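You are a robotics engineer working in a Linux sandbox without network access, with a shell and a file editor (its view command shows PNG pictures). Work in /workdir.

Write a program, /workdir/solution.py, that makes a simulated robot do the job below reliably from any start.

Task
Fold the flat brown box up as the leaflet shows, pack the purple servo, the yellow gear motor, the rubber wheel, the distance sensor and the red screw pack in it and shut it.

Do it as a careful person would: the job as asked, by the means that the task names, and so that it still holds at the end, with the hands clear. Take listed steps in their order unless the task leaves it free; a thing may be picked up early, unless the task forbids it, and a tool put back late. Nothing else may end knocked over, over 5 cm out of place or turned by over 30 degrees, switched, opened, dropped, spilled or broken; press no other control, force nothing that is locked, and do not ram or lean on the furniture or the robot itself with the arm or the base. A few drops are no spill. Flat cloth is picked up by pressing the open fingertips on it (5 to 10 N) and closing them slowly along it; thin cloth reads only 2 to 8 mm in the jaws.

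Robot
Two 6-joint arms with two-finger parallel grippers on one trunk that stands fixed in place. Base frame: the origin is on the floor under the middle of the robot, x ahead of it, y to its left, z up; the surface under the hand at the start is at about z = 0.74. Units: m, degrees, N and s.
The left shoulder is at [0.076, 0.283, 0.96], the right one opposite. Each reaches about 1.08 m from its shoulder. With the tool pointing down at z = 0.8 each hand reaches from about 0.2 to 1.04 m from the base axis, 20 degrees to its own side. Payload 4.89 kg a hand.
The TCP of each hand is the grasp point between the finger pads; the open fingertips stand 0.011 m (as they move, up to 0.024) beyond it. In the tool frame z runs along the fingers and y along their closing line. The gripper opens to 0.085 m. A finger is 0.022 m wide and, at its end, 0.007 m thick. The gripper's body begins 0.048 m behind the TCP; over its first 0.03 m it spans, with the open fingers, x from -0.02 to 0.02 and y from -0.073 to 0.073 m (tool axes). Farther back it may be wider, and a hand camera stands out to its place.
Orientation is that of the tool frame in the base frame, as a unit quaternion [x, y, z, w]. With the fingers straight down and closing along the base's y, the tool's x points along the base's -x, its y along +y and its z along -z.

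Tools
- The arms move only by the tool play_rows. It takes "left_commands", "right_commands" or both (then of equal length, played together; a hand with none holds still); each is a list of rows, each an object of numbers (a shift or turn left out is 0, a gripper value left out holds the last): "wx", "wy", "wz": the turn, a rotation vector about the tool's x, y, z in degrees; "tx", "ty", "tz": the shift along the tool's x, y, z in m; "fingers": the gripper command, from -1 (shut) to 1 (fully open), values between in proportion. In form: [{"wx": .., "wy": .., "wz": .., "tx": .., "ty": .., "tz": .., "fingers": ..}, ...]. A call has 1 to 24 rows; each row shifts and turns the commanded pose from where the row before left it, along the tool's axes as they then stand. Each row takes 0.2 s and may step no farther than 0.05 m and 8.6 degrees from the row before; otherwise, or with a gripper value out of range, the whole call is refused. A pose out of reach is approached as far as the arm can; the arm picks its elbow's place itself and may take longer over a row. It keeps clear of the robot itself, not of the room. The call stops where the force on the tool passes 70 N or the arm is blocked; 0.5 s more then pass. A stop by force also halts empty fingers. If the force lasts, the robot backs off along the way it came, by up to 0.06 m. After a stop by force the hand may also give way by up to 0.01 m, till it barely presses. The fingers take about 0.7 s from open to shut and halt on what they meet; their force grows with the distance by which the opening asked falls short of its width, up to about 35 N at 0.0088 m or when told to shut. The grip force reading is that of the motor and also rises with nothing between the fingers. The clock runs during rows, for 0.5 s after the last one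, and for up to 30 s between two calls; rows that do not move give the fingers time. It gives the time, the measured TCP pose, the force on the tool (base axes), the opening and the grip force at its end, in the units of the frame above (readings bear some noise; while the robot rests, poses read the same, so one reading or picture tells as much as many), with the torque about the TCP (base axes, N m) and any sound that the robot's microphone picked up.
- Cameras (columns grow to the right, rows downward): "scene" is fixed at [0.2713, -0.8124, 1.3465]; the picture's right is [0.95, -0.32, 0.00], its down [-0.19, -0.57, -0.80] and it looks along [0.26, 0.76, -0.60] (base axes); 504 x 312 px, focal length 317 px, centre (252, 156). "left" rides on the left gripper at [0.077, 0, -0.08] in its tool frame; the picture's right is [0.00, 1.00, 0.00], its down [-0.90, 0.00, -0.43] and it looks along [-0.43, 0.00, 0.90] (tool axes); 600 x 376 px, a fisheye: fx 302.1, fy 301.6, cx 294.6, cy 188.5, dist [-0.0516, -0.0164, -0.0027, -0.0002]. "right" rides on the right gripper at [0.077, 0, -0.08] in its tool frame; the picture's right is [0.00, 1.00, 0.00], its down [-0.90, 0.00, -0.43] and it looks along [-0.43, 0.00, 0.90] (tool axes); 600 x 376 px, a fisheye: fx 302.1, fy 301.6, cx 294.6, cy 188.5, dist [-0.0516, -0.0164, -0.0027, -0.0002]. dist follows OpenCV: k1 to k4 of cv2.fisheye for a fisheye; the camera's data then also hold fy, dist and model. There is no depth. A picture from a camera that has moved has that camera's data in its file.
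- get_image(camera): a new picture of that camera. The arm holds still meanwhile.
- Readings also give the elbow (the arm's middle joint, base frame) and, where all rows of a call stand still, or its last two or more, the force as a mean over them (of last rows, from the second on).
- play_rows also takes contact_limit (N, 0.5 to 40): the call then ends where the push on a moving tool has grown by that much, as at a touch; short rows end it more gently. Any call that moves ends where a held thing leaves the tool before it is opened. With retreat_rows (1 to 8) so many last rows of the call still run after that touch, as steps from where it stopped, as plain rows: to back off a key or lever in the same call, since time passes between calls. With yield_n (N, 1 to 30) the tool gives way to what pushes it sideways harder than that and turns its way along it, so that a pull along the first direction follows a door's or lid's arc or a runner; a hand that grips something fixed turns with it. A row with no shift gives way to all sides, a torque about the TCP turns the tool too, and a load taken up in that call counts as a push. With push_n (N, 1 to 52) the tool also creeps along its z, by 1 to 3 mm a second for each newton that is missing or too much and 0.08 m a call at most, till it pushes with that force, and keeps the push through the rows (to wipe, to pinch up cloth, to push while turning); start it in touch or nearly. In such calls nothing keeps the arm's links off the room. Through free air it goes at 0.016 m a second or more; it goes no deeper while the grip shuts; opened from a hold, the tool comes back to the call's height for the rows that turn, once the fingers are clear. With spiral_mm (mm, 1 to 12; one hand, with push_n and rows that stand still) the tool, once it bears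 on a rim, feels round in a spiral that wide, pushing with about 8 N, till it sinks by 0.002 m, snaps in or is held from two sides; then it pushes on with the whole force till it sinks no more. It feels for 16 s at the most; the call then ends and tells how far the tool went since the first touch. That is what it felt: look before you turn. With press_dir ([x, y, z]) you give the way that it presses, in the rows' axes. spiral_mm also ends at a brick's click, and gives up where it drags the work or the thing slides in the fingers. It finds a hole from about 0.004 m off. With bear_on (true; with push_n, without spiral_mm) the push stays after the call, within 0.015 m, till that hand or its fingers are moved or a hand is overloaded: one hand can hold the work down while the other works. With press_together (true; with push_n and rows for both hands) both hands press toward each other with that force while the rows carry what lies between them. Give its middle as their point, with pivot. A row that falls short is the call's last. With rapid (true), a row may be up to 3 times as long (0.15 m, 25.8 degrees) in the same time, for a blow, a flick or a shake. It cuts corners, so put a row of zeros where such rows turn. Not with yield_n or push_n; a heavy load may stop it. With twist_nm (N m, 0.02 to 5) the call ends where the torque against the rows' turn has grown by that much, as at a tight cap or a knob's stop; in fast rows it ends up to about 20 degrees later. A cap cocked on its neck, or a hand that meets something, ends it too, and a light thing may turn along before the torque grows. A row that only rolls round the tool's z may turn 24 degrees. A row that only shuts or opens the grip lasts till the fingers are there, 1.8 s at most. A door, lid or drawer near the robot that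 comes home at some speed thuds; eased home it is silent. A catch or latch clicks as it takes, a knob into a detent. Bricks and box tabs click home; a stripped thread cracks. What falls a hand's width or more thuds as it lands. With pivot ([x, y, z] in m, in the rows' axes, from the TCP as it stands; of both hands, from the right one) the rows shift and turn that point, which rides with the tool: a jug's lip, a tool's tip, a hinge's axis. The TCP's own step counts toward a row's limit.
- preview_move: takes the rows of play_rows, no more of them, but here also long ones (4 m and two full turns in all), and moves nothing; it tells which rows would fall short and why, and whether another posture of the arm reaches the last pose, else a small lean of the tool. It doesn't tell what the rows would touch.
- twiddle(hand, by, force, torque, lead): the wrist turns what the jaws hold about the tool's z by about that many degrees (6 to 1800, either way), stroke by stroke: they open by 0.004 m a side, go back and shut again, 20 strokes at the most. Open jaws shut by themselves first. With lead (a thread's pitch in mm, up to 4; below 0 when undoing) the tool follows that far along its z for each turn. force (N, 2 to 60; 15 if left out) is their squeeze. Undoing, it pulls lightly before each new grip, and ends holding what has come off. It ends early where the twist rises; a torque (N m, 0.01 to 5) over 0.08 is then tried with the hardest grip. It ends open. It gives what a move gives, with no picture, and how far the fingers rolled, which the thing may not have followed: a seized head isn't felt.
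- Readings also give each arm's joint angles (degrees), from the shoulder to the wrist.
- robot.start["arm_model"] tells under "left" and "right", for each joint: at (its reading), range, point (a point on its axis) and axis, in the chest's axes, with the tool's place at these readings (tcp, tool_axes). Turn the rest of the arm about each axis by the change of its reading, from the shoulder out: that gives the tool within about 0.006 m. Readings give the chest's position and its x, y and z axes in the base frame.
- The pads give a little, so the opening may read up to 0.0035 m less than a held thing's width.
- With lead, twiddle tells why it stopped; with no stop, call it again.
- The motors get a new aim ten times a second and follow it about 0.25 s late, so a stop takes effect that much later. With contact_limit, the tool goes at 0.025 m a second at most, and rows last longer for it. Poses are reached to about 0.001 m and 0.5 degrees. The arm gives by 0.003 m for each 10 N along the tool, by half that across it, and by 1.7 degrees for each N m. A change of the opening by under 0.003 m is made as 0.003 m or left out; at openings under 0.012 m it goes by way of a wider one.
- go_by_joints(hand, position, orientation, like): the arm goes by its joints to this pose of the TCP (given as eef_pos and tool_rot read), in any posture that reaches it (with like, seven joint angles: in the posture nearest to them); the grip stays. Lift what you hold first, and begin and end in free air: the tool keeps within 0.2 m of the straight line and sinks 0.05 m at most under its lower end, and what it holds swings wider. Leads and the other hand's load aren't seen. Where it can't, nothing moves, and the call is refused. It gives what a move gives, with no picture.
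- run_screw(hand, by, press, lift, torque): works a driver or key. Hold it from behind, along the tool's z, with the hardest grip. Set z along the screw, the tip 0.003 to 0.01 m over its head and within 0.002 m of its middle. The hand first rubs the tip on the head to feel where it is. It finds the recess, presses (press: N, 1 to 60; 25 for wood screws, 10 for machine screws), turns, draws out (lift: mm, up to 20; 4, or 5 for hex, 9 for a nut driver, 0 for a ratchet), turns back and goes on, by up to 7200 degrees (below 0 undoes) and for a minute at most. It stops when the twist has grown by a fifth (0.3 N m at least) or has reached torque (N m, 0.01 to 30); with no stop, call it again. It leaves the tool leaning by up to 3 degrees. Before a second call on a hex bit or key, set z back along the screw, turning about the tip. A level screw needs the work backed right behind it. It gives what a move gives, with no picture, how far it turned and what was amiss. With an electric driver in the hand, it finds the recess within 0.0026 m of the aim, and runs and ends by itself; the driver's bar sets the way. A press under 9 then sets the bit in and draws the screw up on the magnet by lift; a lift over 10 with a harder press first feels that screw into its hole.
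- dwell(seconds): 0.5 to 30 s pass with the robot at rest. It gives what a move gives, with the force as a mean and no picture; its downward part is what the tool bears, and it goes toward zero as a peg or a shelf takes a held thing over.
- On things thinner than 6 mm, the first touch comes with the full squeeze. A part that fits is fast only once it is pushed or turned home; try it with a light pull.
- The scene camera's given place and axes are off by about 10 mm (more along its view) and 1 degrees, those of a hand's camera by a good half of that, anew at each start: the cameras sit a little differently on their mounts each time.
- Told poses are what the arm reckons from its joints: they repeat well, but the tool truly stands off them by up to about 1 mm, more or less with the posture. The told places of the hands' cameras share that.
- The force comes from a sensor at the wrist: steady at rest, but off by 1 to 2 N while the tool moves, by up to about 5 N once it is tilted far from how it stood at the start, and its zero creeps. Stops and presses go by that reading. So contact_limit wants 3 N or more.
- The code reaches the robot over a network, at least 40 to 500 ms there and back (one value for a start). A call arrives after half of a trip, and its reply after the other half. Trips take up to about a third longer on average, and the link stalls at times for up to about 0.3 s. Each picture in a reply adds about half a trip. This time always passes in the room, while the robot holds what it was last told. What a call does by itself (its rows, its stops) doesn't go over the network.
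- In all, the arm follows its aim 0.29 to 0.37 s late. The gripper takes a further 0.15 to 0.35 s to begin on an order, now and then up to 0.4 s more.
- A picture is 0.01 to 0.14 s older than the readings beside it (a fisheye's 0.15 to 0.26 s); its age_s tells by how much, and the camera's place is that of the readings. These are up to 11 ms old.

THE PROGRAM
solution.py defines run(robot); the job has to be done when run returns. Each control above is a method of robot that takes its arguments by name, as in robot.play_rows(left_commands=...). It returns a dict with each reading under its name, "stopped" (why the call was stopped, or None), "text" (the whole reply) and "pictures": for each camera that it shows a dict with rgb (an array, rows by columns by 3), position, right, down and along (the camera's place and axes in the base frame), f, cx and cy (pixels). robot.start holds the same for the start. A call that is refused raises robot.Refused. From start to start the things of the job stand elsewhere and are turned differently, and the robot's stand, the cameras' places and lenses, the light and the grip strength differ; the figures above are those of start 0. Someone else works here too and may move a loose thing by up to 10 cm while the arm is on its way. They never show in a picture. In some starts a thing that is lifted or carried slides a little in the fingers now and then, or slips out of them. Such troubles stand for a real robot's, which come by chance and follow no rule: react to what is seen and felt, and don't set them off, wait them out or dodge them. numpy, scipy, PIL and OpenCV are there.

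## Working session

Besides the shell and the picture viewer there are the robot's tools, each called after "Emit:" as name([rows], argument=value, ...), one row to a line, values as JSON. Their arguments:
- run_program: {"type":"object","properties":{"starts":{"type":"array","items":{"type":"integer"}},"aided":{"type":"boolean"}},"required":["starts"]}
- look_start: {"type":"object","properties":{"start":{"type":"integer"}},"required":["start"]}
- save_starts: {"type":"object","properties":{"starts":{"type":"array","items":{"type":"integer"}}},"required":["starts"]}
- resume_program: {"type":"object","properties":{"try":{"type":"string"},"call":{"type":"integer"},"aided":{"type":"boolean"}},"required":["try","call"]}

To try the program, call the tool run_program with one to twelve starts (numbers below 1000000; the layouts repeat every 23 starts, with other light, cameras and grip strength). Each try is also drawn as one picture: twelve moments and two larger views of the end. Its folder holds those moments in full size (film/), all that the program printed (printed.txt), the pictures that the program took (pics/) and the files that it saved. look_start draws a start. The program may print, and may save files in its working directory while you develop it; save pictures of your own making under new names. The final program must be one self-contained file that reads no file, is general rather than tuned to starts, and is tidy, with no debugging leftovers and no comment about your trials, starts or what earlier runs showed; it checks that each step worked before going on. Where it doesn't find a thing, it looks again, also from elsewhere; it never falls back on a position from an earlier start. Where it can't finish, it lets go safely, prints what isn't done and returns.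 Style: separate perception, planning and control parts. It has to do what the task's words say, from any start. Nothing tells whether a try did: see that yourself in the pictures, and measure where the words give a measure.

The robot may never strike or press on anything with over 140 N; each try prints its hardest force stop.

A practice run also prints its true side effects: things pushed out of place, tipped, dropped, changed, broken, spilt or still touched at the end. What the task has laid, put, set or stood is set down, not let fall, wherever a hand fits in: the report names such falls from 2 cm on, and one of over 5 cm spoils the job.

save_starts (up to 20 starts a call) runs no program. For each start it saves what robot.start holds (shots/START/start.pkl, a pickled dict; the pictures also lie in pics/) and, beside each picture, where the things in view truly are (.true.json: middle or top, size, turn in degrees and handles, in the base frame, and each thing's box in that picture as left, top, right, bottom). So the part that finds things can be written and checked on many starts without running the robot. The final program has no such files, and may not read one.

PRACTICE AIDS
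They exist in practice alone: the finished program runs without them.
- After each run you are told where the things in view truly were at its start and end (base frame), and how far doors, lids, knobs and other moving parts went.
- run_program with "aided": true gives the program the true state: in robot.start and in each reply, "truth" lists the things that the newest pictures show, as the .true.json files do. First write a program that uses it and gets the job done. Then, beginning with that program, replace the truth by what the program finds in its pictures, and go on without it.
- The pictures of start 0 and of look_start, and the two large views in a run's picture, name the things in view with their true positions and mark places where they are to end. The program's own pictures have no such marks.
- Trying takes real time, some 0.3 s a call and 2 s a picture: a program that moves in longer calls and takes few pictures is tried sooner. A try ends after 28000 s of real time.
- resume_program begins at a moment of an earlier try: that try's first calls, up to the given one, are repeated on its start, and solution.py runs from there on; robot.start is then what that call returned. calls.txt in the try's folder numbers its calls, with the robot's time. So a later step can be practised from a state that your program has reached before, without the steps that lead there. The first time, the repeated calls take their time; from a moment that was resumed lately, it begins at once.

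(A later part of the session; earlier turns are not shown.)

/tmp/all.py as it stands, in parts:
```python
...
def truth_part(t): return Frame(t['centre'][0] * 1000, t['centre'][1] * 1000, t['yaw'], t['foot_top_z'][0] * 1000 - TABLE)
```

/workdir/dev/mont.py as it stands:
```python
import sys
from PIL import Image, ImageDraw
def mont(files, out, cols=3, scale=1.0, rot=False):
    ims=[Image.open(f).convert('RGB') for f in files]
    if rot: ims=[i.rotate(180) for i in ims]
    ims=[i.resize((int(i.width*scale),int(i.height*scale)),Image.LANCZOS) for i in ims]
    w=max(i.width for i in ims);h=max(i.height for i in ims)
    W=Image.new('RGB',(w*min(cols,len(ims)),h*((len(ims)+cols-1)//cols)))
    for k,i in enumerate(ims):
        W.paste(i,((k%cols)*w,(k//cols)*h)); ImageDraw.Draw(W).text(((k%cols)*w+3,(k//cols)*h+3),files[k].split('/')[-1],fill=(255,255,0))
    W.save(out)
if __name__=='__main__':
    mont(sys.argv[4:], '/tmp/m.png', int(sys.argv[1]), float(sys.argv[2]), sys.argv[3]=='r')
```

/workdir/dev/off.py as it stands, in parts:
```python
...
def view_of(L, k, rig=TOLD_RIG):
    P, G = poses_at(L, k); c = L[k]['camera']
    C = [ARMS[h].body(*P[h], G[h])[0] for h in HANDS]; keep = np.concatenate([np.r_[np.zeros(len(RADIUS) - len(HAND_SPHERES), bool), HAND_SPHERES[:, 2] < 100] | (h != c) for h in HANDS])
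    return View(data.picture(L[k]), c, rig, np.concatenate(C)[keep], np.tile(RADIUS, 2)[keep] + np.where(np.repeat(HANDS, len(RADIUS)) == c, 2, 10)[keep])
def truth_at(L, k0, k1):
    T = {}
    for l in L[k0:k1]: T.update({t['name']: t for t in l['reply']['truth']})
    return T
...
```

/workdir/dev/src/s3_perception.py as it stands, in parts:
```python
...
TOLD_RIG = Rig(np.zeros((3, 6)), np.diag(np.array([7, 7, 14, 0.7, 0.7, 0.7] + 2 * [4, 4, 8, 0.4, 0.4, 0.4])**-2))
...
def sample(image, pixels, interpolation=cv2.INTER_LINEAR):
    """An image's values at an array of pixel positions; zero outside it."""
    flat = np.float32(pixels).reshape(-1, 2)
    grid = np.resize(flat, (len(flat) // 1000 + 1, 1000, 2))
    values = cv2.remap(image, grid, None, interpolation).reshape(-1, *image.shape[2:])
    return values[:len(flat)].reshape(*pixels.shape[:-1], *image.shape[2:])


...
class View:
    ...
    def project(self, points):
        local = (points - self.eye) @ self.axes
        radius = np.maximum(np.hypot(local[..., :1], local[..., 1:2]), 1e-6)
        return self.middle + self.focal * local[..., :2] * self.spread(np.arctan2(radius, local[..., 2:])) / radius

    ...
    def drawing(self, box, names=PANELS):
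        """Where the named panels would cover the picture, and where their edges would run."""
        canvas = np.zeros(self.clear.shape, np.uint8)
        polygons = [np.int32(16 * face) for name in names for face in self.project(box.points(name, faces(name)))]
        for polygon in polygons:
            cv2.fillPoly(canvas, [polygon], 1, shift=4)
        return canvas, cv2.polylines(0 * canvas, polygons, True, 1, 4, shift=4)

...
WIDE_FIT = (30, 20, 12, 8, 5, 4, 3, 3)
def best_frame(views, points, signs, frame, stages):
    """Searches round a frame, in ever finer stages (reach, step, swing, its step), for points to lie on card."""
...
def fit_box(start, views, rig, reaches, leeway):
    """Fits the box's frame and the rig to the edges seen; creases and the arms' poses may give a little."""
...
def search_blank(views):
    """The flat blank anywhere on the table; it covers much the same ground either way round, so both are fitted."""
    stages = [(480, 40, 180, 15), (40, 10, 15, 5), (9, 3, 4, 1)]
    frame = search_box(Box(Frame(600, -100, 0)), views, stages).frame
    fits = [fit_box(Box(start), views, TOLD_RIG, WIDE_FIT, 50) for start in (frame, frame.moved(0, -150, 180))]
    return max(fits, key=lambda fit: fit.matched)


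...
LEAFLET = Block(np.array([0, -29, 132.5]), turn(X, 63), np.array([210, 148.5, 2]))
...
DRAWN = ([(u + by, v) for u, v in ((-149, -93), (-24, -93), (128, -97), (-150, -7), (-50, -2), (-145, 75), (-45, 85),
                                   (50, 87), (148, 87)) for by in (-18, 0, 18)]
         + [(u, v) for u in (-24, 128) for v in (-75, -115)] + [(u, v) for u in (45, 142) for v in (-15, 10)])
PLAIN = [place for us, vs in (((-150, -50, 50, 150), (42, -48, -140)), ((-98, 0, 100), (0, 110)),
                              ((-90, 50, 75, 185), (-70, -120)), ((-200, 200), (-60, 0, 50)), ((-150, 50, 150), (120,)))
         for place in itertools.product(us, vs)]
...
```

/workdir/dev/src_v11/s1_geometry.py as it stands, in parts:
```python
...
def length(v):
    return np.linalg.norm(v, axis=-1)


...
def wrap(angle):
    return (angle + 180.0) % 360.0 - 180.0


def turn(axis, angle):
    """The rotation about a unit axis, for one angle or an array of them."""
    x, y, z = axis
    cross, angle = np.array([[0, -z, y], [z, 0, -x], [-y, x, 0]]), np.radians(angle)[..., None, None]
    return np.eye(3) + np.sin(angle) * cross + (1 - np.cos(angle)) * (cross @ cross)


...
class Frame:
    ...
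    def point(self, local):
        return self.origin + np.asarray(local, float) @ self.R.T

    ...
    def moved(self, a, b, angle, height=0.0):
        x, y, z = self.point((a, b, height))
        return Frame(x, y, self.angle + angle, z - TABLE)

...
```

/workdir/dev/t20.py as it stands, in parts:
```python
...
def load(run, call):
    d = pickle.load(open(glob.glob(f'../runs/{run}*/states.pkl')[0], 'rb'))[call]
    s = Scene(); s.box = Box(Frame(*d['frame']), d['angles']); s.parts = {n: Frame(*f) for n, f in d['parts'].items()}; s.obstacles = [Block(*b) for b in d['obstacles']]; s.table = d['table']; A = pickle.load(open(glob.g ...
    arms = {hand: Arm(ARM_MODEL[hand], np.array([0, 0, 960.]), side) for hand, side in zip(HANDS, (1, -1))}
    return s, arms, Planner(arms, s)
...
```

```bash
cd /workdir/dev; sed -n '/LEAFLET\|leaflet/,+0p' src/s3_perception.py | head -30; awk '/^def search_leaflet/,/^class Eyes/' src/s3_perception.py; grep -h ' leaf ' ../runs/0[6-8]*/log.txt | cut -c1-75; cd ../runs/080_start347/pics; ls *.png | head -24 | tr '\n' ' '
```

```text
# ------------------------------------- perception: the leaflet and the parts
LEAFLET = Block(np.array([0, -29, 132.5]), turn(X, 63), np.array([210, 148.5, 2]))
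# Places on the leaflet's face that lie in its brown drawings, and places between them.
def search_leaflet(views, near):
    """The leaflet's board, if its drawings are seen."""
    points = LEAFLET.centre + np.array(DRAWN + PLAIN) @ LEAFLET.R[:, :2].T
    return [Block(frame.point(LEAFLET.centre), frame.R @ LEAFLET.R, LEAFLET.half)] if score > 60 else []
        """Looks for the flat blank, the leaflet and the parts; tells whether all were found."""
        self.scene.obstacles = search_leaflet(views, fit.box.frame.moved(200, 0, 0))
def search_leaflet(views, near):
    """The leaflet's board, if its drawings are seen."""
    points = LEAFLET.centre + np.array(DRAWN + PLAIN) @ LEAFLET.R[:, :2].T
    signs = np.concatenate([np.full(len(DRAWN), 0.5 / len(DRAWN)), np.full(len(PLAIN), -0.5 / len(PLAIN))])
    score, frame = best_frame(views, points, 100 * signs, near, [(500, 20, 180, 10), (20, 5, 10, 2)])
    return [Block(frame.point(LEAFLET.centre), frame.R @ LEAFLET.R, LEAFLET.half)] if score > 60 else []


def colour_maps(view, look):
    """For each kind of piece, how much each pixel speaks for it (1) or against it (-1)."""
    hue, saturation, value = cv2.split(cv2.cvtColor(view.rgb, cv2.COLOR_RGB2HSV))
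    tinted = np.minimum.reduce([3 * (1 - np.abs(wrap(hue - look.hue)) / look.spread),
                                3 * (saturation / look.saturation - 1), (value - look.value) / 0.04])
    dark = np.minimum((0.4 - value) / 0.1, (0.09 - saturation * value) / 0.03)
    return np.clip(cv2.merge([0 * value, tinted, dark, 0.75 - value]), -1, 1) * view.clear[..., None]


class Patch:
    """A part's colour in one picture, round the place on the table that it points to."""

    def __init__(self, view, maps, place):
        self.view, self.place, self.grain = view, place, view.grain(place)
        self.corner = view.project(place) - 60 * self.grain**-1
        self.maps = cv2.warpAffine(maps, np.column_stack([np.eye(2), -self.corner]) * 1.5 * self.grain, (180, 180))
        self.tinted = np.maximum(self.maps[..., TINTED], 0).sum()
        slant = length(place - view.eye) / (view.eye - place)[2]
        self.doubt = self.grain * slant + 20 * np.mean(self.maps[45:-45, 45:-45, TINTED] == 0)

    def likeness(self, pieces, top, frame):
        """How much of the part's drawing is borne out, and how much there is of it."""
        canvas = np.zeros((180, 180), np.uint8)
        for kind, corners in pieces if frame.local(self.view.eye) @ top > 0 else pieces[::-1]:
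            pixels = (self.view.project(frame.point(corners)) - self.corner) * 1.5 * self.grain
            cv2.fillConvexPoly(canvas, cv2.convexHull(np.int32(16 * pixels)), kind, shift=4)
        return np.array([sum(self.maps[..., kind][canvas == kind].sum() for kind in (TINTED, DARK, GREY)),
                         max(np.count_nonzero(canvas), self.tinted, 1)]) / self.grain


def patches(view, look, box):
    maps = colour_maps(view, look)
    mask = np.uint8(maps[..., TINTED] > 0.7)
    labels = cv2.connectedComponents(cv2.dilate(mask, np.ones((7, 7))))[1] * mask
    for label in np.flatnonzero(np.bincount(labels.ravel()) > 12)[1:]:
        pixels = np.argwhere(labels == label)[:, ::-1]
        ray = view.rays(pixels.mean(0))
        place = view.eye + ray * (TABLE + 10 - view.eye[2]) / min(ray[2], -0.01)
        if length(place - box.frame.origin) < 600 and 60 < len(pixels) * view.grain(place)**2 < 4000:
            yield Patch(view, maps, place)


def climb(score, frame, steps):
    """Shifts and turns a frame, by ever smaller steps, as long as its score grows."""
    best = score(frame)
    for step in steps:
        while True:
            near = [frame.moved(*(sign * step * axis * (1, 1, 3))) for axis in (X, Y, Z) for sign in (1, -1)]
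            scores = [score(candidate) for candidate in near]
            if max(scores) <= best:
                break
            best, frame = max(scores), near[np.argmax(scores)]
    return best, frame


def fit_part(name, roll, group, height):
    """How much of the part's drawing a group of patches bears out at best, and its frame then."""
    pieces, top = rolled(name, roll)
    middle = np.concatenate([corners for kind, corners in pieces if kind == TINTED]).mean(0)[:2]

    def likeness(frame):
        return sum(patch.likeness(pieces, top, frame) for patch in group)

    starts = [Frame(*group[0].place[:2], angle, height).moved(*-middle, 0) for angle in range(0, 360, 45)]
    frame = max((climb(lambda frame: likeness(frame)[0], start, [4, 2, 1, 0.5]) for start in starts),
                key=lambda end: end[0])[1]
    return np.divide(*likeness(frame)), frame


def search_part(name, views, box):
    """The part's frame, from the places where its colour is seen; None if it looks right at none of them."""
    look, best = LOOKS[name], (0.1, None)
    found = sorted((patch for view in views for patch in patches(view, look, box)), key=lambda patch: patch.doubt)
    while found:
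        place = found[0].place
        group = [patch for patch in found if length(patch.place - place) < 35][:3]
        found = [patch for patch in found if length(patch.place - place) >= 35]
        height = CARD if box.contains(place) else 0.0
        for roll in look.rolls:
            share, frame = fit_part(name, roll, group, height)
            best = max(best, (share * (0.7 if roll else 1), frame), key=lambda candidate: candidate[0])
            if share > 0.55:
                break
    return best[1]


# ------------------------------------------- perception: keeping up the scene

BEFORE_OWN_CAMERA = np.concatenate([np.zeros(len(RADIUS) - len(HAND_SPHERES), bool), HAND_SPHERES[:, 2] < 100])


class Eyes:
#34 70s @364,-32,-5 e0.2,-0.6,-0.1 leaf -3,-1,0 ser -0,-0,-2 mot 1,1,-0 whe
#31 60s @495,-219,-9 e1.1,-1.1,-0.0 leaf 8,-5,0 ser 1,-2,-2 mot -0,1,1 whe 
#34 61s @441,-163,-23 e1.9,-0.3,0.0 leaf 2,4,0 ser -0,-1,-3 mot -5,1,-2 whe
#35 61s @449,-127,6 e0.4,0.4,0.1 leaf -2,3,0 ser -2,0,0 mot 0,-2,-1 whe 0,-
#34 61s @322,-77,-1 e0.2,0.2,0.2 leaf -2,11,0 ser 2,-1,-2 mot -0,-1,-1 whe 
#32 59s @400,-159,2 e0.2,0.2,0.2 leaf 7,4,0 ser -2,-0,-2 mot 0,-1,0 whe -2,
#13 not all: box True leaf 1 parts 4
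#42 83s @739,-156,-13 e0.3,-0.4,-0.2 leaf 1077,-282,872 notruth ser -1,-0,-
#37 68s @650,-156,77 e-2.0,0.9,-0.2 leaf 937,31,872 notruth ser 2,1,-3 mot 
#34 69s @437,-157,-15 e-0.2,-0.7,-0.0 leaf 3,3,0 ser -0,0,-2 mot 1,-2,-2 wh
#32 59s @470,-80,-5 e0.4,-0.9,-0.1 leaf 2,8,0 ser 1,-0,-1 mot 2,-1,1 whe -1
#32 59s @485,-105,9 e0.8,-0.9,-0.1 leaf 2,10,0 ser -1,-1,1 mot -1,1,1 whe 2
#32 60s @401,-164,1 e0.3,0.6,-0.1 leaf 2,12,0 ser -2,-2,-4 mot 3,-1,-2 whe 
#33 64s @443,-41,-14 e-1.0,-0.1,0.2 leaf 3,7,0 ser -1,-3,-0 mot -1,0,2 whe 
#35 68s @369,-161,-13 e-0.1,0.5,-0.0 leaf -1,5,0 ser 1,3,0 mot 1,-2,-4 whe 
#34 64s @322,-76,-1 e-0.0,0.6,0.2 leaf -2,11,0 ser 3,-1,-6 mot 0,-1,0 whe -
#37 76s @651,-154,77 e0.4,0.6,-0.1 leaf 938,18,872 notruth ser 2,1,-3 mot 1
#33 58s @423,-108,-8 e0.4,0.7,0.0 leaf -4,9,0 ser 1,-2,0 mot 1,-3,2 whe 3,0
#35 72s @322,-78,-1 e-0.2,-1.3,0.0 leaf -3,6,0 ser 1,0,0 mot -1,0,-1 whe 1,
#34 64s @400,-160,2 e0.5,-0.9,0.0 leaf 6,1,0 ser -0,0,0 mot -1,0,0 whe -2,2
#31 57s @483,-103,9 e-0.7,0.7,0.0 leaf 1,12,0 ser -1,-3,1 mot -2,-0,1 whe 1
#33 64s @400,-164,1 e-0.5,0.4,-0.1 leaf 3,9,0 ser -3,-1,-4 mot 2,-0,0 whe -
#39 79s @652,-154,77 e0.5,-0.3,-0.1 leaf 938,25,872 notruth ser 2,0,-3 mot 
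#33 60s @395,-163,-14 e0.0,0.0,-0.1 leaf 3,10,0 ser 1,1,-1 mot -0,2,-1 whe 
#31 64s @414,-139,-15 e0.5,-0.7,-0.2 leaf -2,6,0 ser -0,0,-1 mot 2,1,-2 whe
#32 57s @481,-202,7 e-0.2,0.4,-0.0 leaf -2,9,0 ser 1,-2,-0 mot -0,1,0 whe 0
#36 68s @443,-218,21 e-0.7,-0.4,0.1 leaf 6,10,0 ser 1,-2,3 mot 1,-1,1 whe 2
#32 66s @739,-155,-12 e0.5,0.8,-0.0 leaf 1076,-285,872 notruth ser -1,0,0 m
#36 65s @470,-79,-5 e0.4,0.4,-0.0 leaf 4,14,0 ser 2,0,0 mot 1,-1,4 whe -2,-
#34 63s @484,-105,9 e0.5,-1.1,-0.1 leaf 4,8,0 ser -1,-1,1 mot -0,1,1 whe 2,
#36 65s @400,-164,1 e-0.6,0.2,-0.2 leaf 1,-1,0 ser -2,-2,-5 mot 2,-1,0 whe 
#34 63s @445,-42,-14 e0.7,0.0,0.1 leaf 5,10,0 ser -2,-1,-0 mot 1,0,2 whe 2,
#32 58s @369,-162,-13 e-0.5,0.2,-0.0 leaf -2,11,0 ser -1,2,0 mot 3,-1,-5 wh
#35 80s @651,-156,77 e-1.2,-0.3,-0.2 leaf 938,4,872 notruth ser 2,1,-3 mot 
#32 59s @397,-163,-14 e1.6,0.2,0.1 leaf 4,7,0 ser 2,-1,-1 mot 1,2,-1 whe -2
#35 70s @414,-138,-15 e-0.0,0.0,-0.1 leaf 1,12,0 ser 1,0,-1 mot 1,2,-2 whe 
#34 71s @482,-203,7 e-0.0,-0.2,-0.0 leaf 4,2,0 ser 0,-2,-0 mot 1,1,0 whe -1
#32 59s @442,-217,21 e-1.1,-0.1,0.0 leaf -1,13,0 ser 1,-2,2 mot 1,-1,-0 whe
#34 60s @423,-110,-8 e0.1,-1.4,-0.1 leaf 1,9,0 ser -1,-1,0 mot -2,-2,2 whe 
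#35 59s @483,-104,9 e-0.5,-0.5,-0.1 leaf -1,10,0 ser -0,-1,1 mot -0,-0,-0 w
#39 86s @633,-138,57 e0.6,-0.4,-0.0 leaf -190,-26,0 ser 0,-2,-0 mot 0,1,2 w
#34 72s @438,-190,-20 e-0.0,-0.1,-0.1 leaf -6,1,0 ser -0,-2,0 mot 2,4,4 whe
#36 66s @739,-154,-12 e0.4,0.9,0.1 leaf 1076,-278,872 notruth ser -2,0,0 mo
#32 55s @460,-105,-5 e-0.1,1.6,0.1 leaf 2,10,0 ser 3,-2,0 mot 3,-3,-0 whe 1
#34 63s @365,-31,-5 e0.8,0.9,-0.0 leaf -2,9,0 ser 1,-1,-0 mot 2,2,-0 whe -3
#32 58s @494,-219,-9 e0.1,-0.2,0.1 leaf 1,4,0 ser 1,-1,-2 mot -2,-0,-0 whe 
#32 60s @440,-162,-23 e-0.0,0.4,-0.0 leaf 1,6,0 ser 2,-1,-3 mot -4,-1,-2 wh
#32 60s @449,-127,6 e-0.3,1.0,0.1 leaf 1,11,0 ser -3,-0,-2 mot 2,-2,-1 whe 
#36 65s @321,-77,-1 e-1.0,0.3,0.2 leaf -1,8,0 ser 3,-0,-9 mot 1,-1,-1 whe -
#35 64s @400,-159,2 e-0.2,0.5,0.1 leaf -1,10,0 ser -1,-0,-2 mot 0,-1,0 whe 
#35 61s @439,-156,-15 e1.4,0.9,-0.1 leaf -1,12,0 ser 1,3,0 mot 3,-1,-0 whe 
#32 71s @484,-103,9 e0.2,0.7,-0.0 leaf 1,7,0 ser -2,-2,2 mot -1,0,1 whe 1,1
000_left.png 000_right.png 000_scene.png 006_scene.png 009_left.png 011_right.png 015_left.png 016_right.png 020_left.png 024_left.png 029_left.png 035_right.png 039_right.png 044_right.png 048_scene.png 049_left.png 050_right.png 054_scene.png 055_left.png 056_right.png 078_scene.png 079_left.png 080_right.png 084_scene.png 
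```

```bash
cd /workdir/dev; sed -n 1,330p src/s3_perception.py
```

```text
# ------------------------------------------------------ perception: pictures

CAMERAS = ("scene", *HANDS)
# A rig holds how each camera truly sits (shift and turn, in its told axes), and the inverse covariance of that.
Rig = namedtuple("Rig", "mounts certainty")
TOLD_RIG = Rig(np.zeros((3, 6)), np.diag(np.array([7, 7, 14, 0.7, 0.7, 0.7] + 2 * [4, 4, 8, 0.4, 0.4, 0.4])**-2))
FIELD = 59.0        # how far off its axis a lens still sees
POSE_ERROR = 0.7    # how far an arm may stand off its told pose


def between(value, low, high):
    return (value > low) & (value < high)


def dot(a, b):
    return np.sum(a * b, -1)


def sample(image, pixels, interpolation=cv2.INTER_LINEAR):
    """An image's values at an array of pixel positions; zero outside it."""
    flat = np.float32(pixels).reshape(-1, 2)
    grid = np.resize(flat, (len(flat) // 1000 + 1, 1000, 2))
    values = cv2.remap(image, grid, None, interpolation).reshape(-1, *image.shape[2:])
    return values[:len(flat)].reshape(*pixels.shape[:-1], *image.shape[2:])


def faces(name):
    """A panel's outline on either face of the card."""
    return np.stack([rim(name) - CARD / 2 * Z, rim(name) + CARD / 2 * Z])


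class View:
    """One picture with its camera; spheres stand for the robot's body, which hides things in it."""

    def __init__(self, picture, camera, rig, centres, radii):
        self.lens, self.camera = picture, CAMERAS.index(camera)
        self.focal = np.array([picture["f"], picture.get("fy", picture["f"])])
        self.middle = np.array([picture["cx"], picture["cy"]])
        self.mount(rig.mounts)
        self.clear = self.past(centres, radii)
        rgb = np.float32(picture["rgb"])
        seen = rgb[self.clear] if self.clear.mean() > 0.1 else rgb.reshape(-1, 3)
        white = np.median(seen[seen[:, 2] >= np.percentile(seen[:, 2], 88)], axis=0)
        self.rgb = rgb / np.maximum(white, 40)

    def mount(self, mounts, error=0.0):
        told = np.column_stack([self.lens[axis] for axis in ("right", "down", "along")])
        shift, twist = mounts[self.camera].reshape(2, 3)
        self.eye = np.array(self.lens["position"]) * 1000 + told @ shift + error
        self.axes = told @ cv2.Rodrigues(np.radians(twist))[0]

    def spread(self, angle):
        """How far from the picture's middle, in focal lengths, a ray at an angle to the axis lands."""
        angle = np.minimum(angle, 1.4)
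        return angle * np.polyval([*self.lens["dist"][::-1], 1], angle**2) if "dist" in self.lens else np.tan(angle)

    def project(self, points):
        local = (points - self.eye) @ self.axes
        radius = np.maximum(np.hypot(local[..., :1], local[..., 1:2]), 1e-6)
        return self.middle + self.focal * local[..., :2] * self.spread(np.arctan2(radius, local[..., 2:])) / radius

    def rays(self, pixels):
        offset, angles = (pixels - self.middle) / self.focal, np.linspace(0, 1.3, 400)
        angle = np.interp(length(offset), self.spread(angles), angles)[..., None]
        return np.concatenate([unit(offset) * np.sin(angle), np.cos(angle)], -1) @ self.axes.T

    def grain(self, points):
        """The size of a pixel at each point."""
        return length(points - self.eye) / self.focal[0]

    def past(self, centres, radii):
        """Which pixels look past all spheres."""
        height, width = self.lens["rgb"].shape[:2]
        pixels = np.stack(np.meshgrid(np.arange(1.5, width, 4), np.arange(1.5, height, 4)), -1)
        rays, toward = self.rays(pixels), centres - self.eye
        hidden = (rays @ toward.T > np.sqrt(np.maximum(length(toward)**2 - radii**2, 0))).any(-1)
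        hidden |= rays @ self.axes[:, 2] < cos(FIELD)
        return cv2.resize(np.uint8(hidden), (width, height), interpolation=cv2.INTER_NEAREST) == 0

    def evidence(self):
        """1 where the picture shows brown card, -1 where it shows something pale, 0 where it cannot tell."""
        red, green, blue = cv2.split(cv2.GaussianBlur(self.rgb, (0, 0), 0.8))
        warmth, hue = (red - blue) / (red + blue + 0.02), (green - blue) / np.maximum(red - blue, 0.01)
        card = between(warmth, 0.15, 0.6) & between(hue, 0.4, 0.8) & (red > 0.12)
        pale = between(warmth, -0.12, 0.1) & (green > 0.3)
        return (np.float32(card) - pale) * self.clear

    def ridges(self):
        """How plainly an edge runs through each pixel on card, as a vector at twice the angle of its normal."""
        down, right = np.gradient(cv2.GaussianBlur(np.log(self.rgb[..., 1] + 0.08), (0, 0), 0.7))
        tensor = cv2.GaussianBlur(cv2.merge([right**2 - down**2, 2 * right * down, right**2 + down**2]), (0, 0), 1.3)
        on_card = cv2.dilate(np.uint8(self.evidence > 0), np.ones((5, 5))) * self.clear
        return tensor[..., :2] * (on_card / (tensor[..., 2] + 0.05**2))[..., None]

    def drawing(self, box, names=PANELS):
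        """Where the named panels would cover the picture, and where their edges would run."""
        canvas = np.zeros(self.clear.shape, np.uint8)
        polygons = [np.int32(16 * face) for name in names for face in self.project(box.points(name, faces(name)))]
        for polygon in polygons:
            cv2.fillPoly(canvas, [polygon], 1, shift=4)
        return canvas, cv2.polylines(0 * canvas, polygons, True, 1, 4, shift=4)

    def silhouette(self, box):
        """The model's points on the box's silhouette, their panels, and their outward normals in the picture."""
        uncovered, found = 1 - self.drawing(box)[0], []
        for name, side in itertools.product(PANELS, (1, -1)):
            points = box.points(name, faces(name))
            pixels = self.project(points)
            along = self.project(box.points(name, faces(name)[0] + tangents(name))) - pixels[0]
            normal = unit(along[:, ::-1] * (side, -side))
            outer = np.argmax(dot(pixels, normal), 0), np.arange(len(normal))
            free = sample(uncovered, pixels[outer] + 3 * normal, cv2.INTER_NEAREST) > 0
            found.append((points[outer][free], np.full(free.sum(), name), normal[free]))
        return [np.concatenate(column) for column in zip(*found)]

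    def edges(self, box, reach):
        """Those silhouette points that have card meeting the table within reach, with how many pixels off."""
        points, panels, normals = self.silhouette(box)
        steps = np.arange(-32, 32.1, 0.5)
        lines = self.project(points)[:, None] + steps[:, None] * normals[:, None]
        kinds = sample(self.evidence, lines)
        drop = -gaussian_filter1d(sample(self.rgb[..., 0] - self.rgb[..., 2], lines), 1.6, order=1)
        peaks = ((np.abs(steps) < np.minimum(1.5 + reach / self.grain(points), 29)[:, None])
                 & (np.roll(kinds, 5, 1) > 0.5) & (np.roll(kinds, -6, 1) < -0.5)
                 & (drop >= np.roll(drop, 1, 1)) & (drop > np.roll(drop, -1, 1)))
        rows = np.flatnonzero(peaks.any(1))
        best = np.argmax(np.where(peaks, drop, -1), 1)[rows]
        low, top, high = (drop[rows, best + k] for k in (-1, 0, 1))
        return points[rows], panels[rows], normals[rows], steps[best] + 0.25 * (high - low) / (2 * top - low - high)


# ------------------------------------------------------- perception: the box

# The creases that are searched together, parents first.
CREASES = [("far side",), ("near side",), ("front wall", "wall top"), ("inner wall",), ("back wall", "lid"), ("flap",),
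           *((name,) for name in PANELS if name.endswith(("ear", "wing")))]
Fit = namedtuple("Fit", "box rig matched")
WIDE_FIT = (30, 20, 12, 8, 5, 4, 3, 3)


def best_frame(views, points, signs, frame, stages):
    """Searches round a frame, in ever finer stages (reach, step, swing, its step), for points to lie on card."""
    for reach, step, swing, swing_step in stages:
        offsets = np.arange(-reach, reach + 0.1, step)
        shifts = np.array(list(itertools.product(offsets, offsets, [0])))
        found = []
        for angle in np.arange(-swing, swing + 0.1, swing_step):
            placed = frame.point(points @ turn(Z, angle).T + shifts[:, None])
            score = sum(sample(view.evidence, view.project(placed)) @ signs for view in views)
            score -= 1e-3 * (length(shifts) + 3 * abs(angle))
            found.append((score.max(), frame.moved(*shifts[np.argmax(score), :2], angle)))
        score, frame = max(found, key=lambda candidate: candidate[0])
    return score, frame


def search_box(box, views, stages, spacing=30):
    points = box.frame.local(np.concatenate([box.points(name, spots(name, spacing)) for name in PANELS]))
    return Box(best_frame(views, points, np.ones(len(points)), box.frame, stages)[1], box.angles)


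def agreement(box, views):
    return sum(np.sum(view.evidence * view.drawing(box)[0]) for view in views)


def fit_box(start, views, rig, reaches, leeway):
    """Fits the box's frame and the rig to the edges seen; creases and the arms' poses may give a little."""
    creases = [name for name, angle in start.angles.items() if abs(angle) > 3]
    spread = np.array([leeway, leeway, leeway / 3] + [3.0] * len(creases) + [POSE_ERROR] * 3 * len(views))
    prior = block_diag(rig.certainty, np.diag(spread**-2))
    x, box = np.zeros(len(prior)), start
    mounts, shift, folds, errors = np.split(x, [18, 21, 21 + len(creases)])
    for view in views:
        view.mount(rig.mounts)
    for reach in reaches:
        certainty, pull, matched = prior.copy(), -prior @ x, 0
        for k, view in enumerate(views):
            points, panels, normals, miss = view.edges(box, reach)
            slope = dot(view.project(points + np.eye(3)[:, None]) - view.project(points), normals).T

            def torque(pivot):
                return np.radians(np.cross(points - pivot, slope))

            effect = np.zeros((len(points), len(x)))
            effect[:, 6 * view.camera:][:, :6] = -np.hstack([slope @ view.axes, torque(view.eye) @ view.axes])
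            effect[:, 18:21] = np.column_stack([slope @ start.frame.R[:, :2], torque(box.frame.origin) @ Z])
            for j, name in enumerate(creases):
                hinge, axis = box.hinge(name)
                effect[:, 21 + j] = torque(hinge) @ axis * np.isin(panels, family(name))
            effect[:, 21 + len(creases) + 3 * k:][:, :3] = -slope
            noise = np.hypot(0.6, 0.6 / view.grain(points))
            weight = 1 / (noise**2 + (miss / max(reach / 4, 1))**2)
            certainty += effect.T * weight @ effect
            pull += effect.T * weight @ miss
            matched += np.sum(np.abs(miss) < noise)
        x += np.linalg.solve(certainty, pull)
        angles = {name: start.angles[name] + by for name, by in zip(creases, folds)}
        box = Box(start.frame.moved(*shift), {**start.angles, **angles})
        for view, error in zip(views, errors.reshape(-1, 3)):
            view.mount(rig.mounts + mounts.reshape(3, 6), error)
    learnt = Rig(rig.mounts + mounts.reshape(3, 6), np.linalg.inv(np.linalg.inv(certainty)[:18, :18]))
    return Fit(Box(box.frame, start.angles), learnt, matched)


def search_blank(views):
    """The flat blank anywhere on the table; it covers much the same ground either way round, so both are fitted."""
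    stages = [(480, 40, 180, 15), (40, 10, 15, 5), (9, 3, 4, 1)]
    frame = search_box(Box(Frame(600, -100, 0)), views, stages).frame
    fits = [fit_box(Box(start), views, TOLD_RIG, WIDE_FIT, 50) for start in (frame, frame.moved(0, -150, 180))]
    return max(fits, key=lambda fit: fit.matched)


def crease_scores(view, box, trials, moving):
    """For each trial, how well the moving panels explain card and edges that the other panels do not."""
    covered, lines = view.drawing(box, [name for name in PANELS if name not in moving])
    evidence, ridges = view.evidence * (1 - covered), view.ridges * (1 - lines)[..., None]
    score = 0
    for name in moving:
        pixels, ahead = (view.project(trials.points(name, rim(name) + by)) for by in (0, tangents(name)))
        x, y = np.moveaxis(unit(ahead - pixels), -1, 0)
        on_edge = dot(sample(ridges, pixels), np.stack([y * y - x * x, -2 * x * y], -1))
        points = trials.points(name, spots(name, 11))
        area = np.abs(dot(unit(points - view.eye), trials.placed[name].R[:, None, :, 2])) * (11 / view.grain(points))**2
        score += dot(on_edge, np.minimum(length(ahead - pixels), 1))
        score += dot(sample(evidence, view.project(points)), area) / 150
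    return score


def fit_creases(box, views, names, likely):
    """Tries all angles of a crease, or of two in a row; those near the likely ones have a head start."""
    ranges = [np.arange(-60 if "ear" in name else 0, 115, 3.0) for name in names]
    for _ in range(2):
        grid = np.array(list(itertools.product(*ranges)))
        score = np.max([lead / (1 + (length(grid - [angles[n] for n in names]) / 8)**2) for lead, angles in likely], 0)
        score += sum(crease_scores(view, box, box.folded(dict(zip(names, grid.T))), family(names[0])) for view in views)
        best = grid[np.argmax(score)]
        ranges = [angle + np.arange(-7 if angle else 0, 8) for angle in best]
    return box.folded(dict(zip(names, best)))


def track_box(last, views, rig, expected):
    """Fits the box where it was and where it may have been moved to; creases that were worked on are read anew."""
    guess = last.folded(expected)
    moved = search_box(guess, views, [(120, 20, 30, 10), (15, 5, 6, 2)])
    starts = [guess, moved] if agreement(moved, views) > 1.05 * agreement(guess, views) else [guess]
    fits = []
    for box in starts:
        for reaches in ((18, 12, 8, 5), (5, 3)):
            box = fit_box(box, views, rig, reaches, 20).box
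            for names in CREASES:
                if set(names) & {name for parent in expected for name in family(parent)}:
                    box = fit_creases(box, views, names, [(5, last.angles), (6, guess.angles)])
        if last.frame.apart(box.frame, 150) < 8:
            box = Box(last.frame, box.angles)
        fit = fit_box(box, views, rig, (8, 4, 3, 3), 4)
        fits.append((agreement(fit.box, views) * (1 if fits else 1.03), fit))
    return max(fits, key=lambda candidate: candidate[0])[1]


# ------------------------------------- perception: the leaflet and the parts

LEAFLET = Block(np.array([0, -29, 132.5]), turn(X, 63), np.array([210, 148.5, 2]))
# Places on the leaflet's face that lie in its brown drawings, and places between them.
DRAWN = ([(u + by, v) for u, v in ((-149, -93), (-24, -93), (128, -97), (-150, -7), (-50, -2), (-145, 75), (-45, 85),
                                   (50, 87), (148, 87)) for by in (-18, 0, 18)]
         + [(u, v) for u in (-24, 128) for v in (-75, -115)] + [(u, v) for u in (45, 142) for v in (-15, 10)])
PLAIN = [place for us, vs in (((-150, -50, 50, 150), (42, -48, -140)), ((-98, 0, 100), (0, 110)),
                              ((-90, 50, 75, 185), (-70, -120)), ((-200, 200), (-60, 0, 50)), ((-150, 50, 150), (120,)))
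         for place in itertools.product(us, vs)]


def slab(*ranges):
    return np.array(list(itertools.product(*ranges)), float)


def drum(x, radius, *heights):
    return np.array([x * X + radius * heading(angle) + z * Z for angle in range(0, 360, 20) for z in heights])


# The shades that a piece of a part can have; a tinted one has the part's own colour.
OTHER, TINTED, DARK, GREY = range(4)
# Each part's hue, the spread of that, its least saturation and value, the rolls about its length
# that it can come to rest in, and its convex pieces from the lowest up.
Look = namedtuple("Look", "hue spread saturation value rolls pieces")
LOOKS = {
    "purple servo": Look(266, 22, 0.22, 0.1, (0, 90), [
        (TINTED, slab((-20, 20), (-21, 15), (0, 20))), (TINTED, slab((-27, 27), (4, 6.5), (0, 20)))]),
    "yellow gear motor": Look(47, 10, 0.4, 0.2, (0,), [
        (DARK, slab((27, 32.5), (-9, 9), (2, 17))), (OTHER, slab((14, 27), (-10, 10), (2, 17))),
        (TINTED, slab((4, 14), (-9.5, 9.5), (1, 18))), (TINTED, slab((-32.5, 4), (-11, 11), (0, 19)))]),
    "rubber wheel": Look(20, 9, 0.35, 0.36, (0,), [(DARK, drum(0, 20.5, 0, 18)), (TINTED, drum(0, 16, 18))]),
    "distance sensor": Look(226, 16, 0.24, 0.1, (0, 105, 180), [
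        (TINTED, slab((-23, 23), (-11, 11), (0, 2))),
        *((GREY, drum(x, 8, 2, 18)) for x in (-13, 13)), *((DARK, drum(x, 6, 18)) for x in (-13, 13))]),
    "red screw pack": Look(0, 13, 0.3, 0.2, (0, 90), [
        (TINTED, slab((-26, 26), (-17, 17), (0, 18))), (OTHER, slab((-20, 20), (-11, 11), (18,)))]),
}


def rolled(name, roll):
    """A part's pieces as it lies rolled over on the table, and the way that its top faces."""
    R, middle = turn(X, roll), PARTS[name].size[2] / 2 * Z
    pieces = [(kind, (corners - middle) @ R.T) for kind, corners in LOOKS[name].pieces]
    lowest = min(corners[:, 2].min() for _, corners in pieces)
    return [(kind, corners - lowest * Z) for kind, corners in pieces], R @ Z


def search_leaflet(views, near):
    """The leaflet's board, if its drawings are seen."""
    points = LEAFLET.centre + np.array(DRAWN + PLAIN) @ LEAFLET.R[:, :2].T
    signs = np.concatenate([np.full(len(DRAWN), 0.5 / len(DRAWN)), np.full(len(PLAIN), -0.5 / len(PLAIN))])
    score, frame = best_frame(views, points, 100 * signs, near, [(500, 20, 180, 10), (20, 5, 10, 2)])
    return [Block(frame.point(LEAFLET.centre), frame.R @ LEAFLET.R, LEAFLET.half)] if score > 60 else []


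def colour_maps(view, look):
    """For each kind of piece, how much each pixel speaks for it (1) or against it (-1)."""
    hue, saturation, value = cv2.split(cv2.cvtColor(view.rgb, cv2.COLOR_RGB2HSV))
    tinted = np.minimum.reduce([3 * (1 - np.abs(wrap(hue - look.hue)) / look.spread),
                                3 * (saturation / look.saturation - 1), (value - look.value) / 0.04])
    dark = np.minimum((0.4 - value) / 0.1, (0.09 - saturation * value) / 0.03)
    return np.clip(cv2.merge([0 * value, tinted, dark, 0.75 - value]), -1, 1) * view.clear[..., None]


class Patch:
    """A part's colour in one picture, round the place on the table that it points to."""

    def __init__(self, view, maps, place):
        self.view, self.place, self.grain = view, place, view.grain(place)
```

```bash
cd /workdir/runs/080_start347/pics; python3 /workdir/dev/mont.py 3 0.9 n 006_scene.png 009_left.png 011_right.png 015_left.png 016_right.png 035_right.png; cd /workdir/dev; cat t3[01].py | head -80; grep -l 'search_leaflet' *.py
```

```text
from off import *
import collections
E_=collections.defaultdict(list)
name='distance sensor'
for f in sorted(glob.glob('../runs/06[89]*/states.pkl')):
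    run=f.split('/')[2]; L=data.load(run); SS=pickle.load(open(f,'rb')); log=open(f.replace('states.pkl','log.txt')).read().split('\n'); idx={l['n']:k for k,l in enumerate(L)}
    n0=min(SS); V=[view_of(L,k,Rig(*SS[n0]['rig'])) for k in range(5)]; box=Box(Frame(*SS[n0]['frame']))
    def sh(V,box):
        found=sorted((p for v in V for p in patches(v,LOOKS[name],box)),key=lambda p:p.doubt)
        out=[]
        while found:
            place=found[0].place
            g=[p for p in found if length(p.place-place)<35][:3]; found=[p for p in found if length(p.place-place)>=35]
            out.append([round(float(fit_part(name,r,g,0)[0]),2) for r in (0,105,180)])
        return out
    print(run,'high',sh(V,box))
    for l in log:
        if ' see ' in l and name in l:
            n=int(l.split()[0][1:]); S=SS[max(k for k in SS if k<n)]; k=idx[n]
            T=truth_at(L,0,k+1)
            print('   close',n,sh([view_of(L,k,Rig(*S['rig']))],Box(truth_frame(T),S['angles'])))
from reh import *
s=scene_of(4); arms={hand: Arm(ARM_MODEL[hand], np.array([0, 0, 960.]), side) for hand, side in zip(HANDS, (1, -1))}; P=Planner(arms,s)
print(s.obstacles[0].centre, azimuth(s.obstacles[0].R[:,0]))
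s.box=Box(Frame(700,-178,-11),{**dict.fromkeys(PANELS,90.),'floor':0,'back wall':35,'lid':28,'flap':52})
name='yellow gear motor'
for F in (s.parts[name],Frame(1048,-36,1)):
  s.parts[name]=F
  for hand in HANDS:
    for sw in (0,15,30,40,50,60):
      out=[]
      for sg in (1,-1):
        for st in variants([[Pose(np.array([-4, 0, BITE - shortening(22)]), attitude(0))]], Y, X, (0,), (sg*sw,), OPENING):
            p,R=samples(st); p=F.point(p); R=F.R@R
            c,room=arms[hand].body(p,R,OPENING)
            table = np.where(FINGERS, 1e3, c[..., 2] - TABLE - RADIUS).min(-1)
            leaf=(distance_to(s.obstacles, c) - RADIUS).min(-1) - 6
            out.append(f'arm{room.min():5.0f} tab{table.min():4.0f} leaf{leaf.min():4.0f} |')
      print(hand,sw,*out)
final_v11.py
```

View /tmp/m.png

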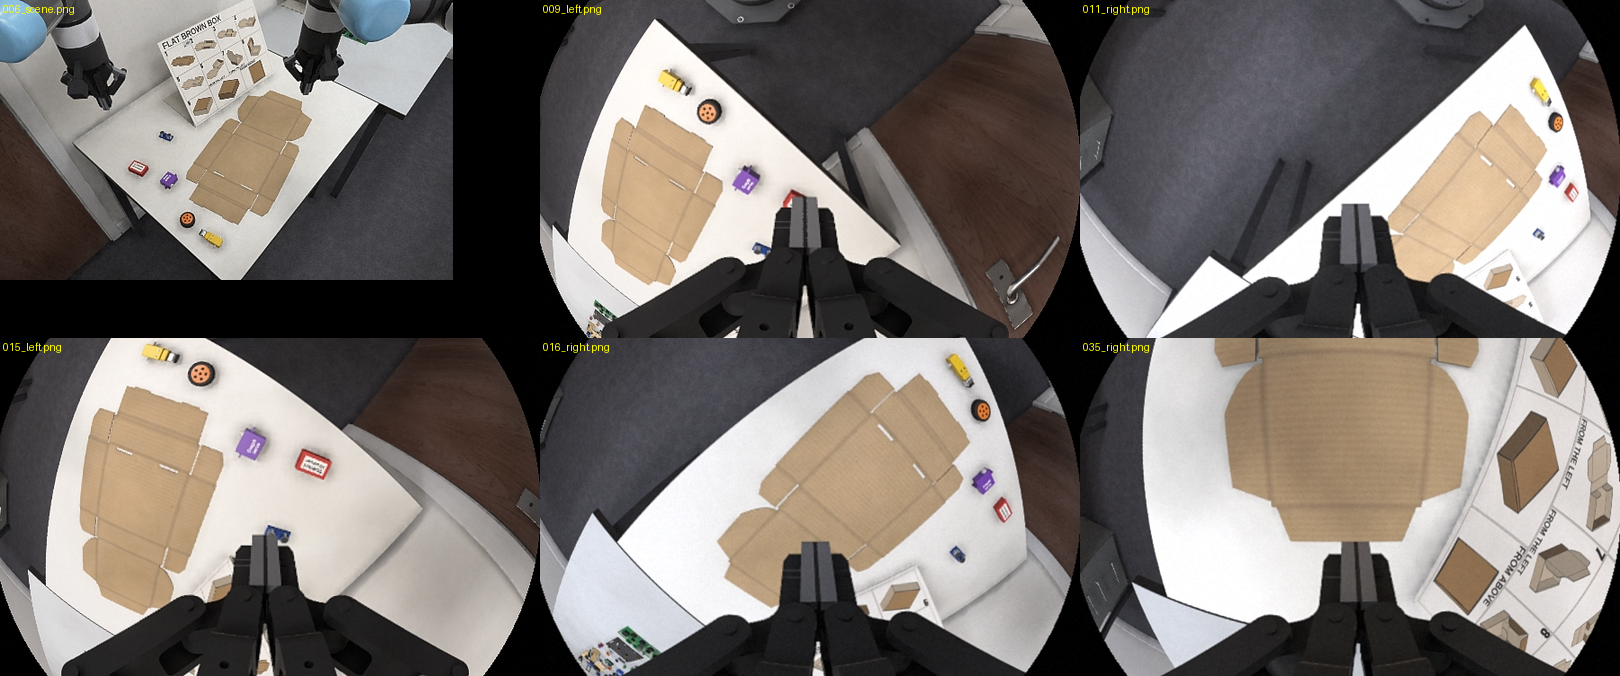

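```bash
cd /workdir/dev; cat off.py data.py; grep -n -A8 'def leaflet_block\|def truth_part\|def truth_frame' stub.py; ls ../runs/*/rec.pkl | wc -l; nproc
```

```text
import glob, pickle, time, sys
_src = ''.join(open(f).read() for f in sorted(glob.glob('/workdir/dev/src/s*.py'))) + open('/workdir/dev/model0.py').read() + open('/workdir/dev/stub.py').read()
open('/tmp/all.py', 'w').write(_src); exec(compile(_src, '/tmp/all.py', 'exec'))
import data
np.set_printoptions(suppress=True, linewidth=200, precision=2)
ARMS = {h: Arm(ARM_MODEL[h], np.array([0, 0, 960.]), s) for h, s in zip(HANDS, (1, -1))}
CAM_R = np.array([[0, 1, 0], [-0.9027, 0, -0.4303], [-0.4303, 0, 0.9027]]).T
def tool_of(pic):
    R = np.column_stack([pic[k] for k in ('right', 'down', 'along')]) @ CAM_R.T
    return Pose(pic['position'] * 1000 - R @ [77, 0, -80 - TIP], R)
def poses_at(L, k):
    if 'poses' in L[k]: return {h: Pose(*p) for h, p in L[k]['poses'].items()}, L[k]['gaps']
    P = dict(PARK); n = L[k]['n']
    for l in L[max(k - 2, 0):k + 3]:
        if abs(l['n'] - n) <= 2 and l['camera'] != 'scene': P[l['camera']] = tool_of(l['reply']['pictures'][l['camera']])
    return P, dict.fromkeys(HANDS, 0.)
def view_of(L, k, rig=TOLD_RIG):
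    P, G = poses_at(L, k); c = L[k]['camera']
    C = [ARMS[h].body(*P[h], G[h])[0] for h in HANDS]; keep = np.concatenate([np.r_[np.zeros(len(RADIUS) - len(HAND_SPHERES), bool), HAND_SPHERES[:, 2] < 100] | (h != c) for h in HANDS])
    return View(data.picture(L[k]), c, rig, np.concatenate(C)[keep], np.tile(RADIUS, 2)[keep] + np.where(np.repeat(HANDS, len(RADIUS)) == c, 2, 10)[keep])
def truth_at(L, k0, k1):
    T = {}
    for l in L[k0:k1]: T.update({t['name']: t for t in l['reply']['truth']})
    return T
def err(F, G): return np.array([*G.local(F.origin)[:2], wrap(F.angle - G.angle)])
def draw(v, box=None, ev=False):
    im = np.uint8(np.clip(v.rgb * 200, 0, 255))[:, :, ::-1].copy()
    if ev: im[v.evidence > 0] = im[v.evidence > 0] // 2 + (0, 100, 0); im[v.evidence < 0] = im[v.evidence < 0] // 2 + (100, 0, 0); im[~v.clear] //= 3
    for n in PANELS if box else []:
        cv2.polylines(im, [np.int32(16 * v.project(box.points(n, rim(n))))], True, (0, 0, 255), 1, cv2.LINE_AA, 4)
    return im
def tile(ims, cols=3, out='/tmp/m.png', s=1):
    h = max(i.shape[0] for i in ims); w = max(i.shape[1] for i in ims); W = np.zeros((h * -(-len(ims) // cols), w * cols, 3), np.uint8)
    for k, i in enumerate(ims): W[k // cols * h:, k % cols * w:][:i.shape[0], :i.shape[1]] = i
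    cv2.imwrite(out, cv2.resize(W, None, fx=s, fy=s, interpolation=cv2.INTER_AREA))
RUNS = [f'054_start{s}' for s in (42, 32, 40, 35, 29)] + [f'053_start{s}' for s in (25, 41, 27)]

def survey(run):
    L = data.load(run); N = next((k for k in range(1, len(L)) if L[k]['camera'] == 'scene'), len(L))
    return [view_of(L, k) for k in range(N)], truth_at(L, 0, N)
import pickle, glob, cv2, numpy as np
def load(run):
    d = f'/workdir/runs/{run}'; L = pickle.load(open(d + '/rec.pkl', 'rb')); P = sorted(glob.glob(d + '/pics/*.png'), key=lambda f: (int(f.split('/')[-1].split('_')[0]), f))[-len(L):] if L else []
    assert len(L) == len(P), (len(L), len(P))
    for l, p in zip(L, P): l['file'] = p
    return L
def picture(l): return {**l['reply']['pictures'][l['camera']], 'rgb': cv2.imread(l['file'])[:, :, ::-1].copy()}
if __name__ == '__main__':
    import sys; from mont import mont
    L = {l['n']: l for l in load(sys.argv[1])}
    mont([L[int(n)]['file'] for n in sys.argv[4:]], '/tmp/m.png', int(sys.argv[2]), float(sys.argv[3]))
6:def leaflet_block(F):
7-    return Block(F.point([0, -96.5 + 67.4, 132.5]), F.R @ turn(X, 63), np.array([210, 148.5, 2.]))
8:def truth_frame(T):
9-    P, Q = [], []
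10-    for n, t in T.items():
11-        if n == 'flat brown box': P.append((0, 0)); Q.append(t['centre'][:2])
12-        if short(n) in ('far side', 'near side', 'front wall', 'back wall'): P.append(PANELS[short(n)].hinge); Q.append(t['pivot'][:2])
13-    if 'flat brown box' not in T: return None
14-    yaw = T['flat brown box']['yaw']; P = np.array(P, float); Q = np.array(Q) * 1000
15-    f = lambda x: np.r_[(P @ turn(Z, x[2])[:2, :2].T + x[:2] - Q).ravel(), wrap(x[2] + 180 - yaw)]
16-    x = least_squares(f, [*Q[0], yaw - 180]).x
--
28:def truth_part(t): return Frame(t['centre'][0] * 1000, t['centre'][1] * 1000, t['yaw'], t['foot_top_z'][0] * 1000 - TABLE)
103
2
```

```bash
cd /workdir/dev; export OMP_NUM_THREADS=1; cat > t38.py <<'EOF'
from off import *
import copy
points = LEAFLET.centre + np.array(DRAWN + PLAIN) @ LEAFLET.R[:, :2].T
signs = 100*np.concatenate([np.full(len(DRAWN), 0.5 / len(DRAWN)), np.full(len(PLAIN), -0.5 / len(PLAIN))])
def table(views, frame):
    offsets = np.arange(-500, 500.1, 20); shifts = np.array(list(itertools.product(offsets, offsets, [0]))); S=[]; 
    angles=np.arange(-180,180,10)
    for angle in angles:
        placed = frame.point(points @ turn(Z, angle).T + shifts[:, None])
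        S.append([sample(view.evidence, view.project(placed)) @ signs for view in views])
    return np.array(S).sum(1), shifts, angles
part=int(sys.argv[1]); k=0
for f in sorted(glob.glob('../runs/*/log.txt')):
    run=f.split('/')[2]; log=open(f).read()
    if ' leaf ' not in log or int(run[:3])<72: continue
    k+=1
    if k%2!=part: continue
    L=data.load(run); V=[view_of(L,k) for k in range(5)]
    box=search_blank(V).box; box,rig,_=fit_box(box,V,TOLD_RIG,WIDE_FIT,50); near=box.frame.moved(200,0,0); T=truth_at(L,0,20)
    out=run+' '
    for masked in (0,1):
        if masked:
            for v in V: v.evidence=v.evidence*(1-v.drawing(box)[0])
        S,shifts,angles=table(V,near); i,j=np.unravel_index(S.argmax(),S.shape); F=near.moved(*shifts[j,:2],angles[i])
        far=(length(shifts-shifts[j])[None]+3*np.abs(wrap(angles-angles[i]))[:,None])>90
        s2,G=best_frame(V,points,signs,F,[(20,5,10,2)])
        e=f"{length(G.origin-truth_part(T['box leaflet']).origin):.0f}" if 'box leaflet' in T else str(G.origin[:2].round())
        out+=f"| {S.max():.0f} next {S[far].max():.0f} fine {s2:.0f} err {e} "
    print(out,flush=True)
EOF
(python3 t38.py 0 > /tmp/a0.txt 2>&1 &) ; sleep 2; python3 t38.py 1 > /tmp/a1.txt 2>&1; sleep 15; sort /tmp/a0.txt /tmp/a1.txt
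```

```text
074_start303 | 98 next 83 fine 100 err [1105. -286.] | 98 next 70 fine 100 err [1105. -286.] 
074_start312 | 204 next 140 fine 247 err 14 | 204 next 140 fine 247 err 14 
074_start313 | 208 next 134 fine 241 err 8 | 208 next 134 fine 241 err 8 
074_start314 | 226 next 146 fine 233 err 2 | 226 next 146 fine 233 err 2 
074_start315 | 216 next 135 fine 229 err 11 | 216 next 135 fine 229 err 11 
074_start316 | 184 next 134 fine 227 err 10 | 184 next 134 fine 227 err 10 
074_start317 | 117 next 84 fine 121 err [954.  28.] | 117 next 84 fine 121 err [954.  28.] 
074_start318 | 262 next 155 fine 277 err 8 | 262 next 155 fine 277 err 8 
074_start319 | 217 next 140 fine 247 err 12 | 217 next 140 fine 247 err 12 
074_start320 | 216 next 145 fine 227 err 5 | 216 next 145 fine 227 err 5 
074_start321 | 237 next 132 fine 269 err 12 | 237 next 132 fine 269 err 12 
074_start322 | 198 next 123 fine 221 err 8 | 198 next 123 fine 221 err 8 
078_start336 | 220 next 127 fine 242 err 10 | 220 next 127 fine 242 err 10 
080_start347 | 93 next 81 fine 95 err 244 | 81 next 75 fine 82 err 8 
080_start348 | 185 next 129 fine 221 err 6 | 185 next 129 fine 221 err 6 
080_start349 | 84 next 84 fine 113 err [ 661. -235.] | 84 next 57 fine 86 err [1105. -280.] 
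080_start350 | 205 next 128 fine 222 err 9 | 205 next 128 fine 222 err 9 
080_start351 | 224 next 134 fine 239 err 7 | 224 next 134 fine 239 err 7 
080_start352 | 227 next 142 fine 236 err 4 | 227 next 142 fine 236 err 4 
080_start353 | 229 next 149 fine 260 err 5 | 229 next 149 fine 260 err 5 
080_start354 | 245 next 143 fine 257 err 11 | 245 next 143 fine 257 err 11 
080_start355 | 221 next 130 fine 287 err 8 | 221 next 130 fine 287 err 8 
080_start356 | 246 next 152 fine 273 err 10 | 246 next 152 fine 273 err 10 
080_start357 | 206 next 108 fine 230 err 12 | 206 next 108 fine 230 err 12 
080_start359 | 212 next 130 fine 243 err 6 | 212 next 130 fine 243 err 6 
```

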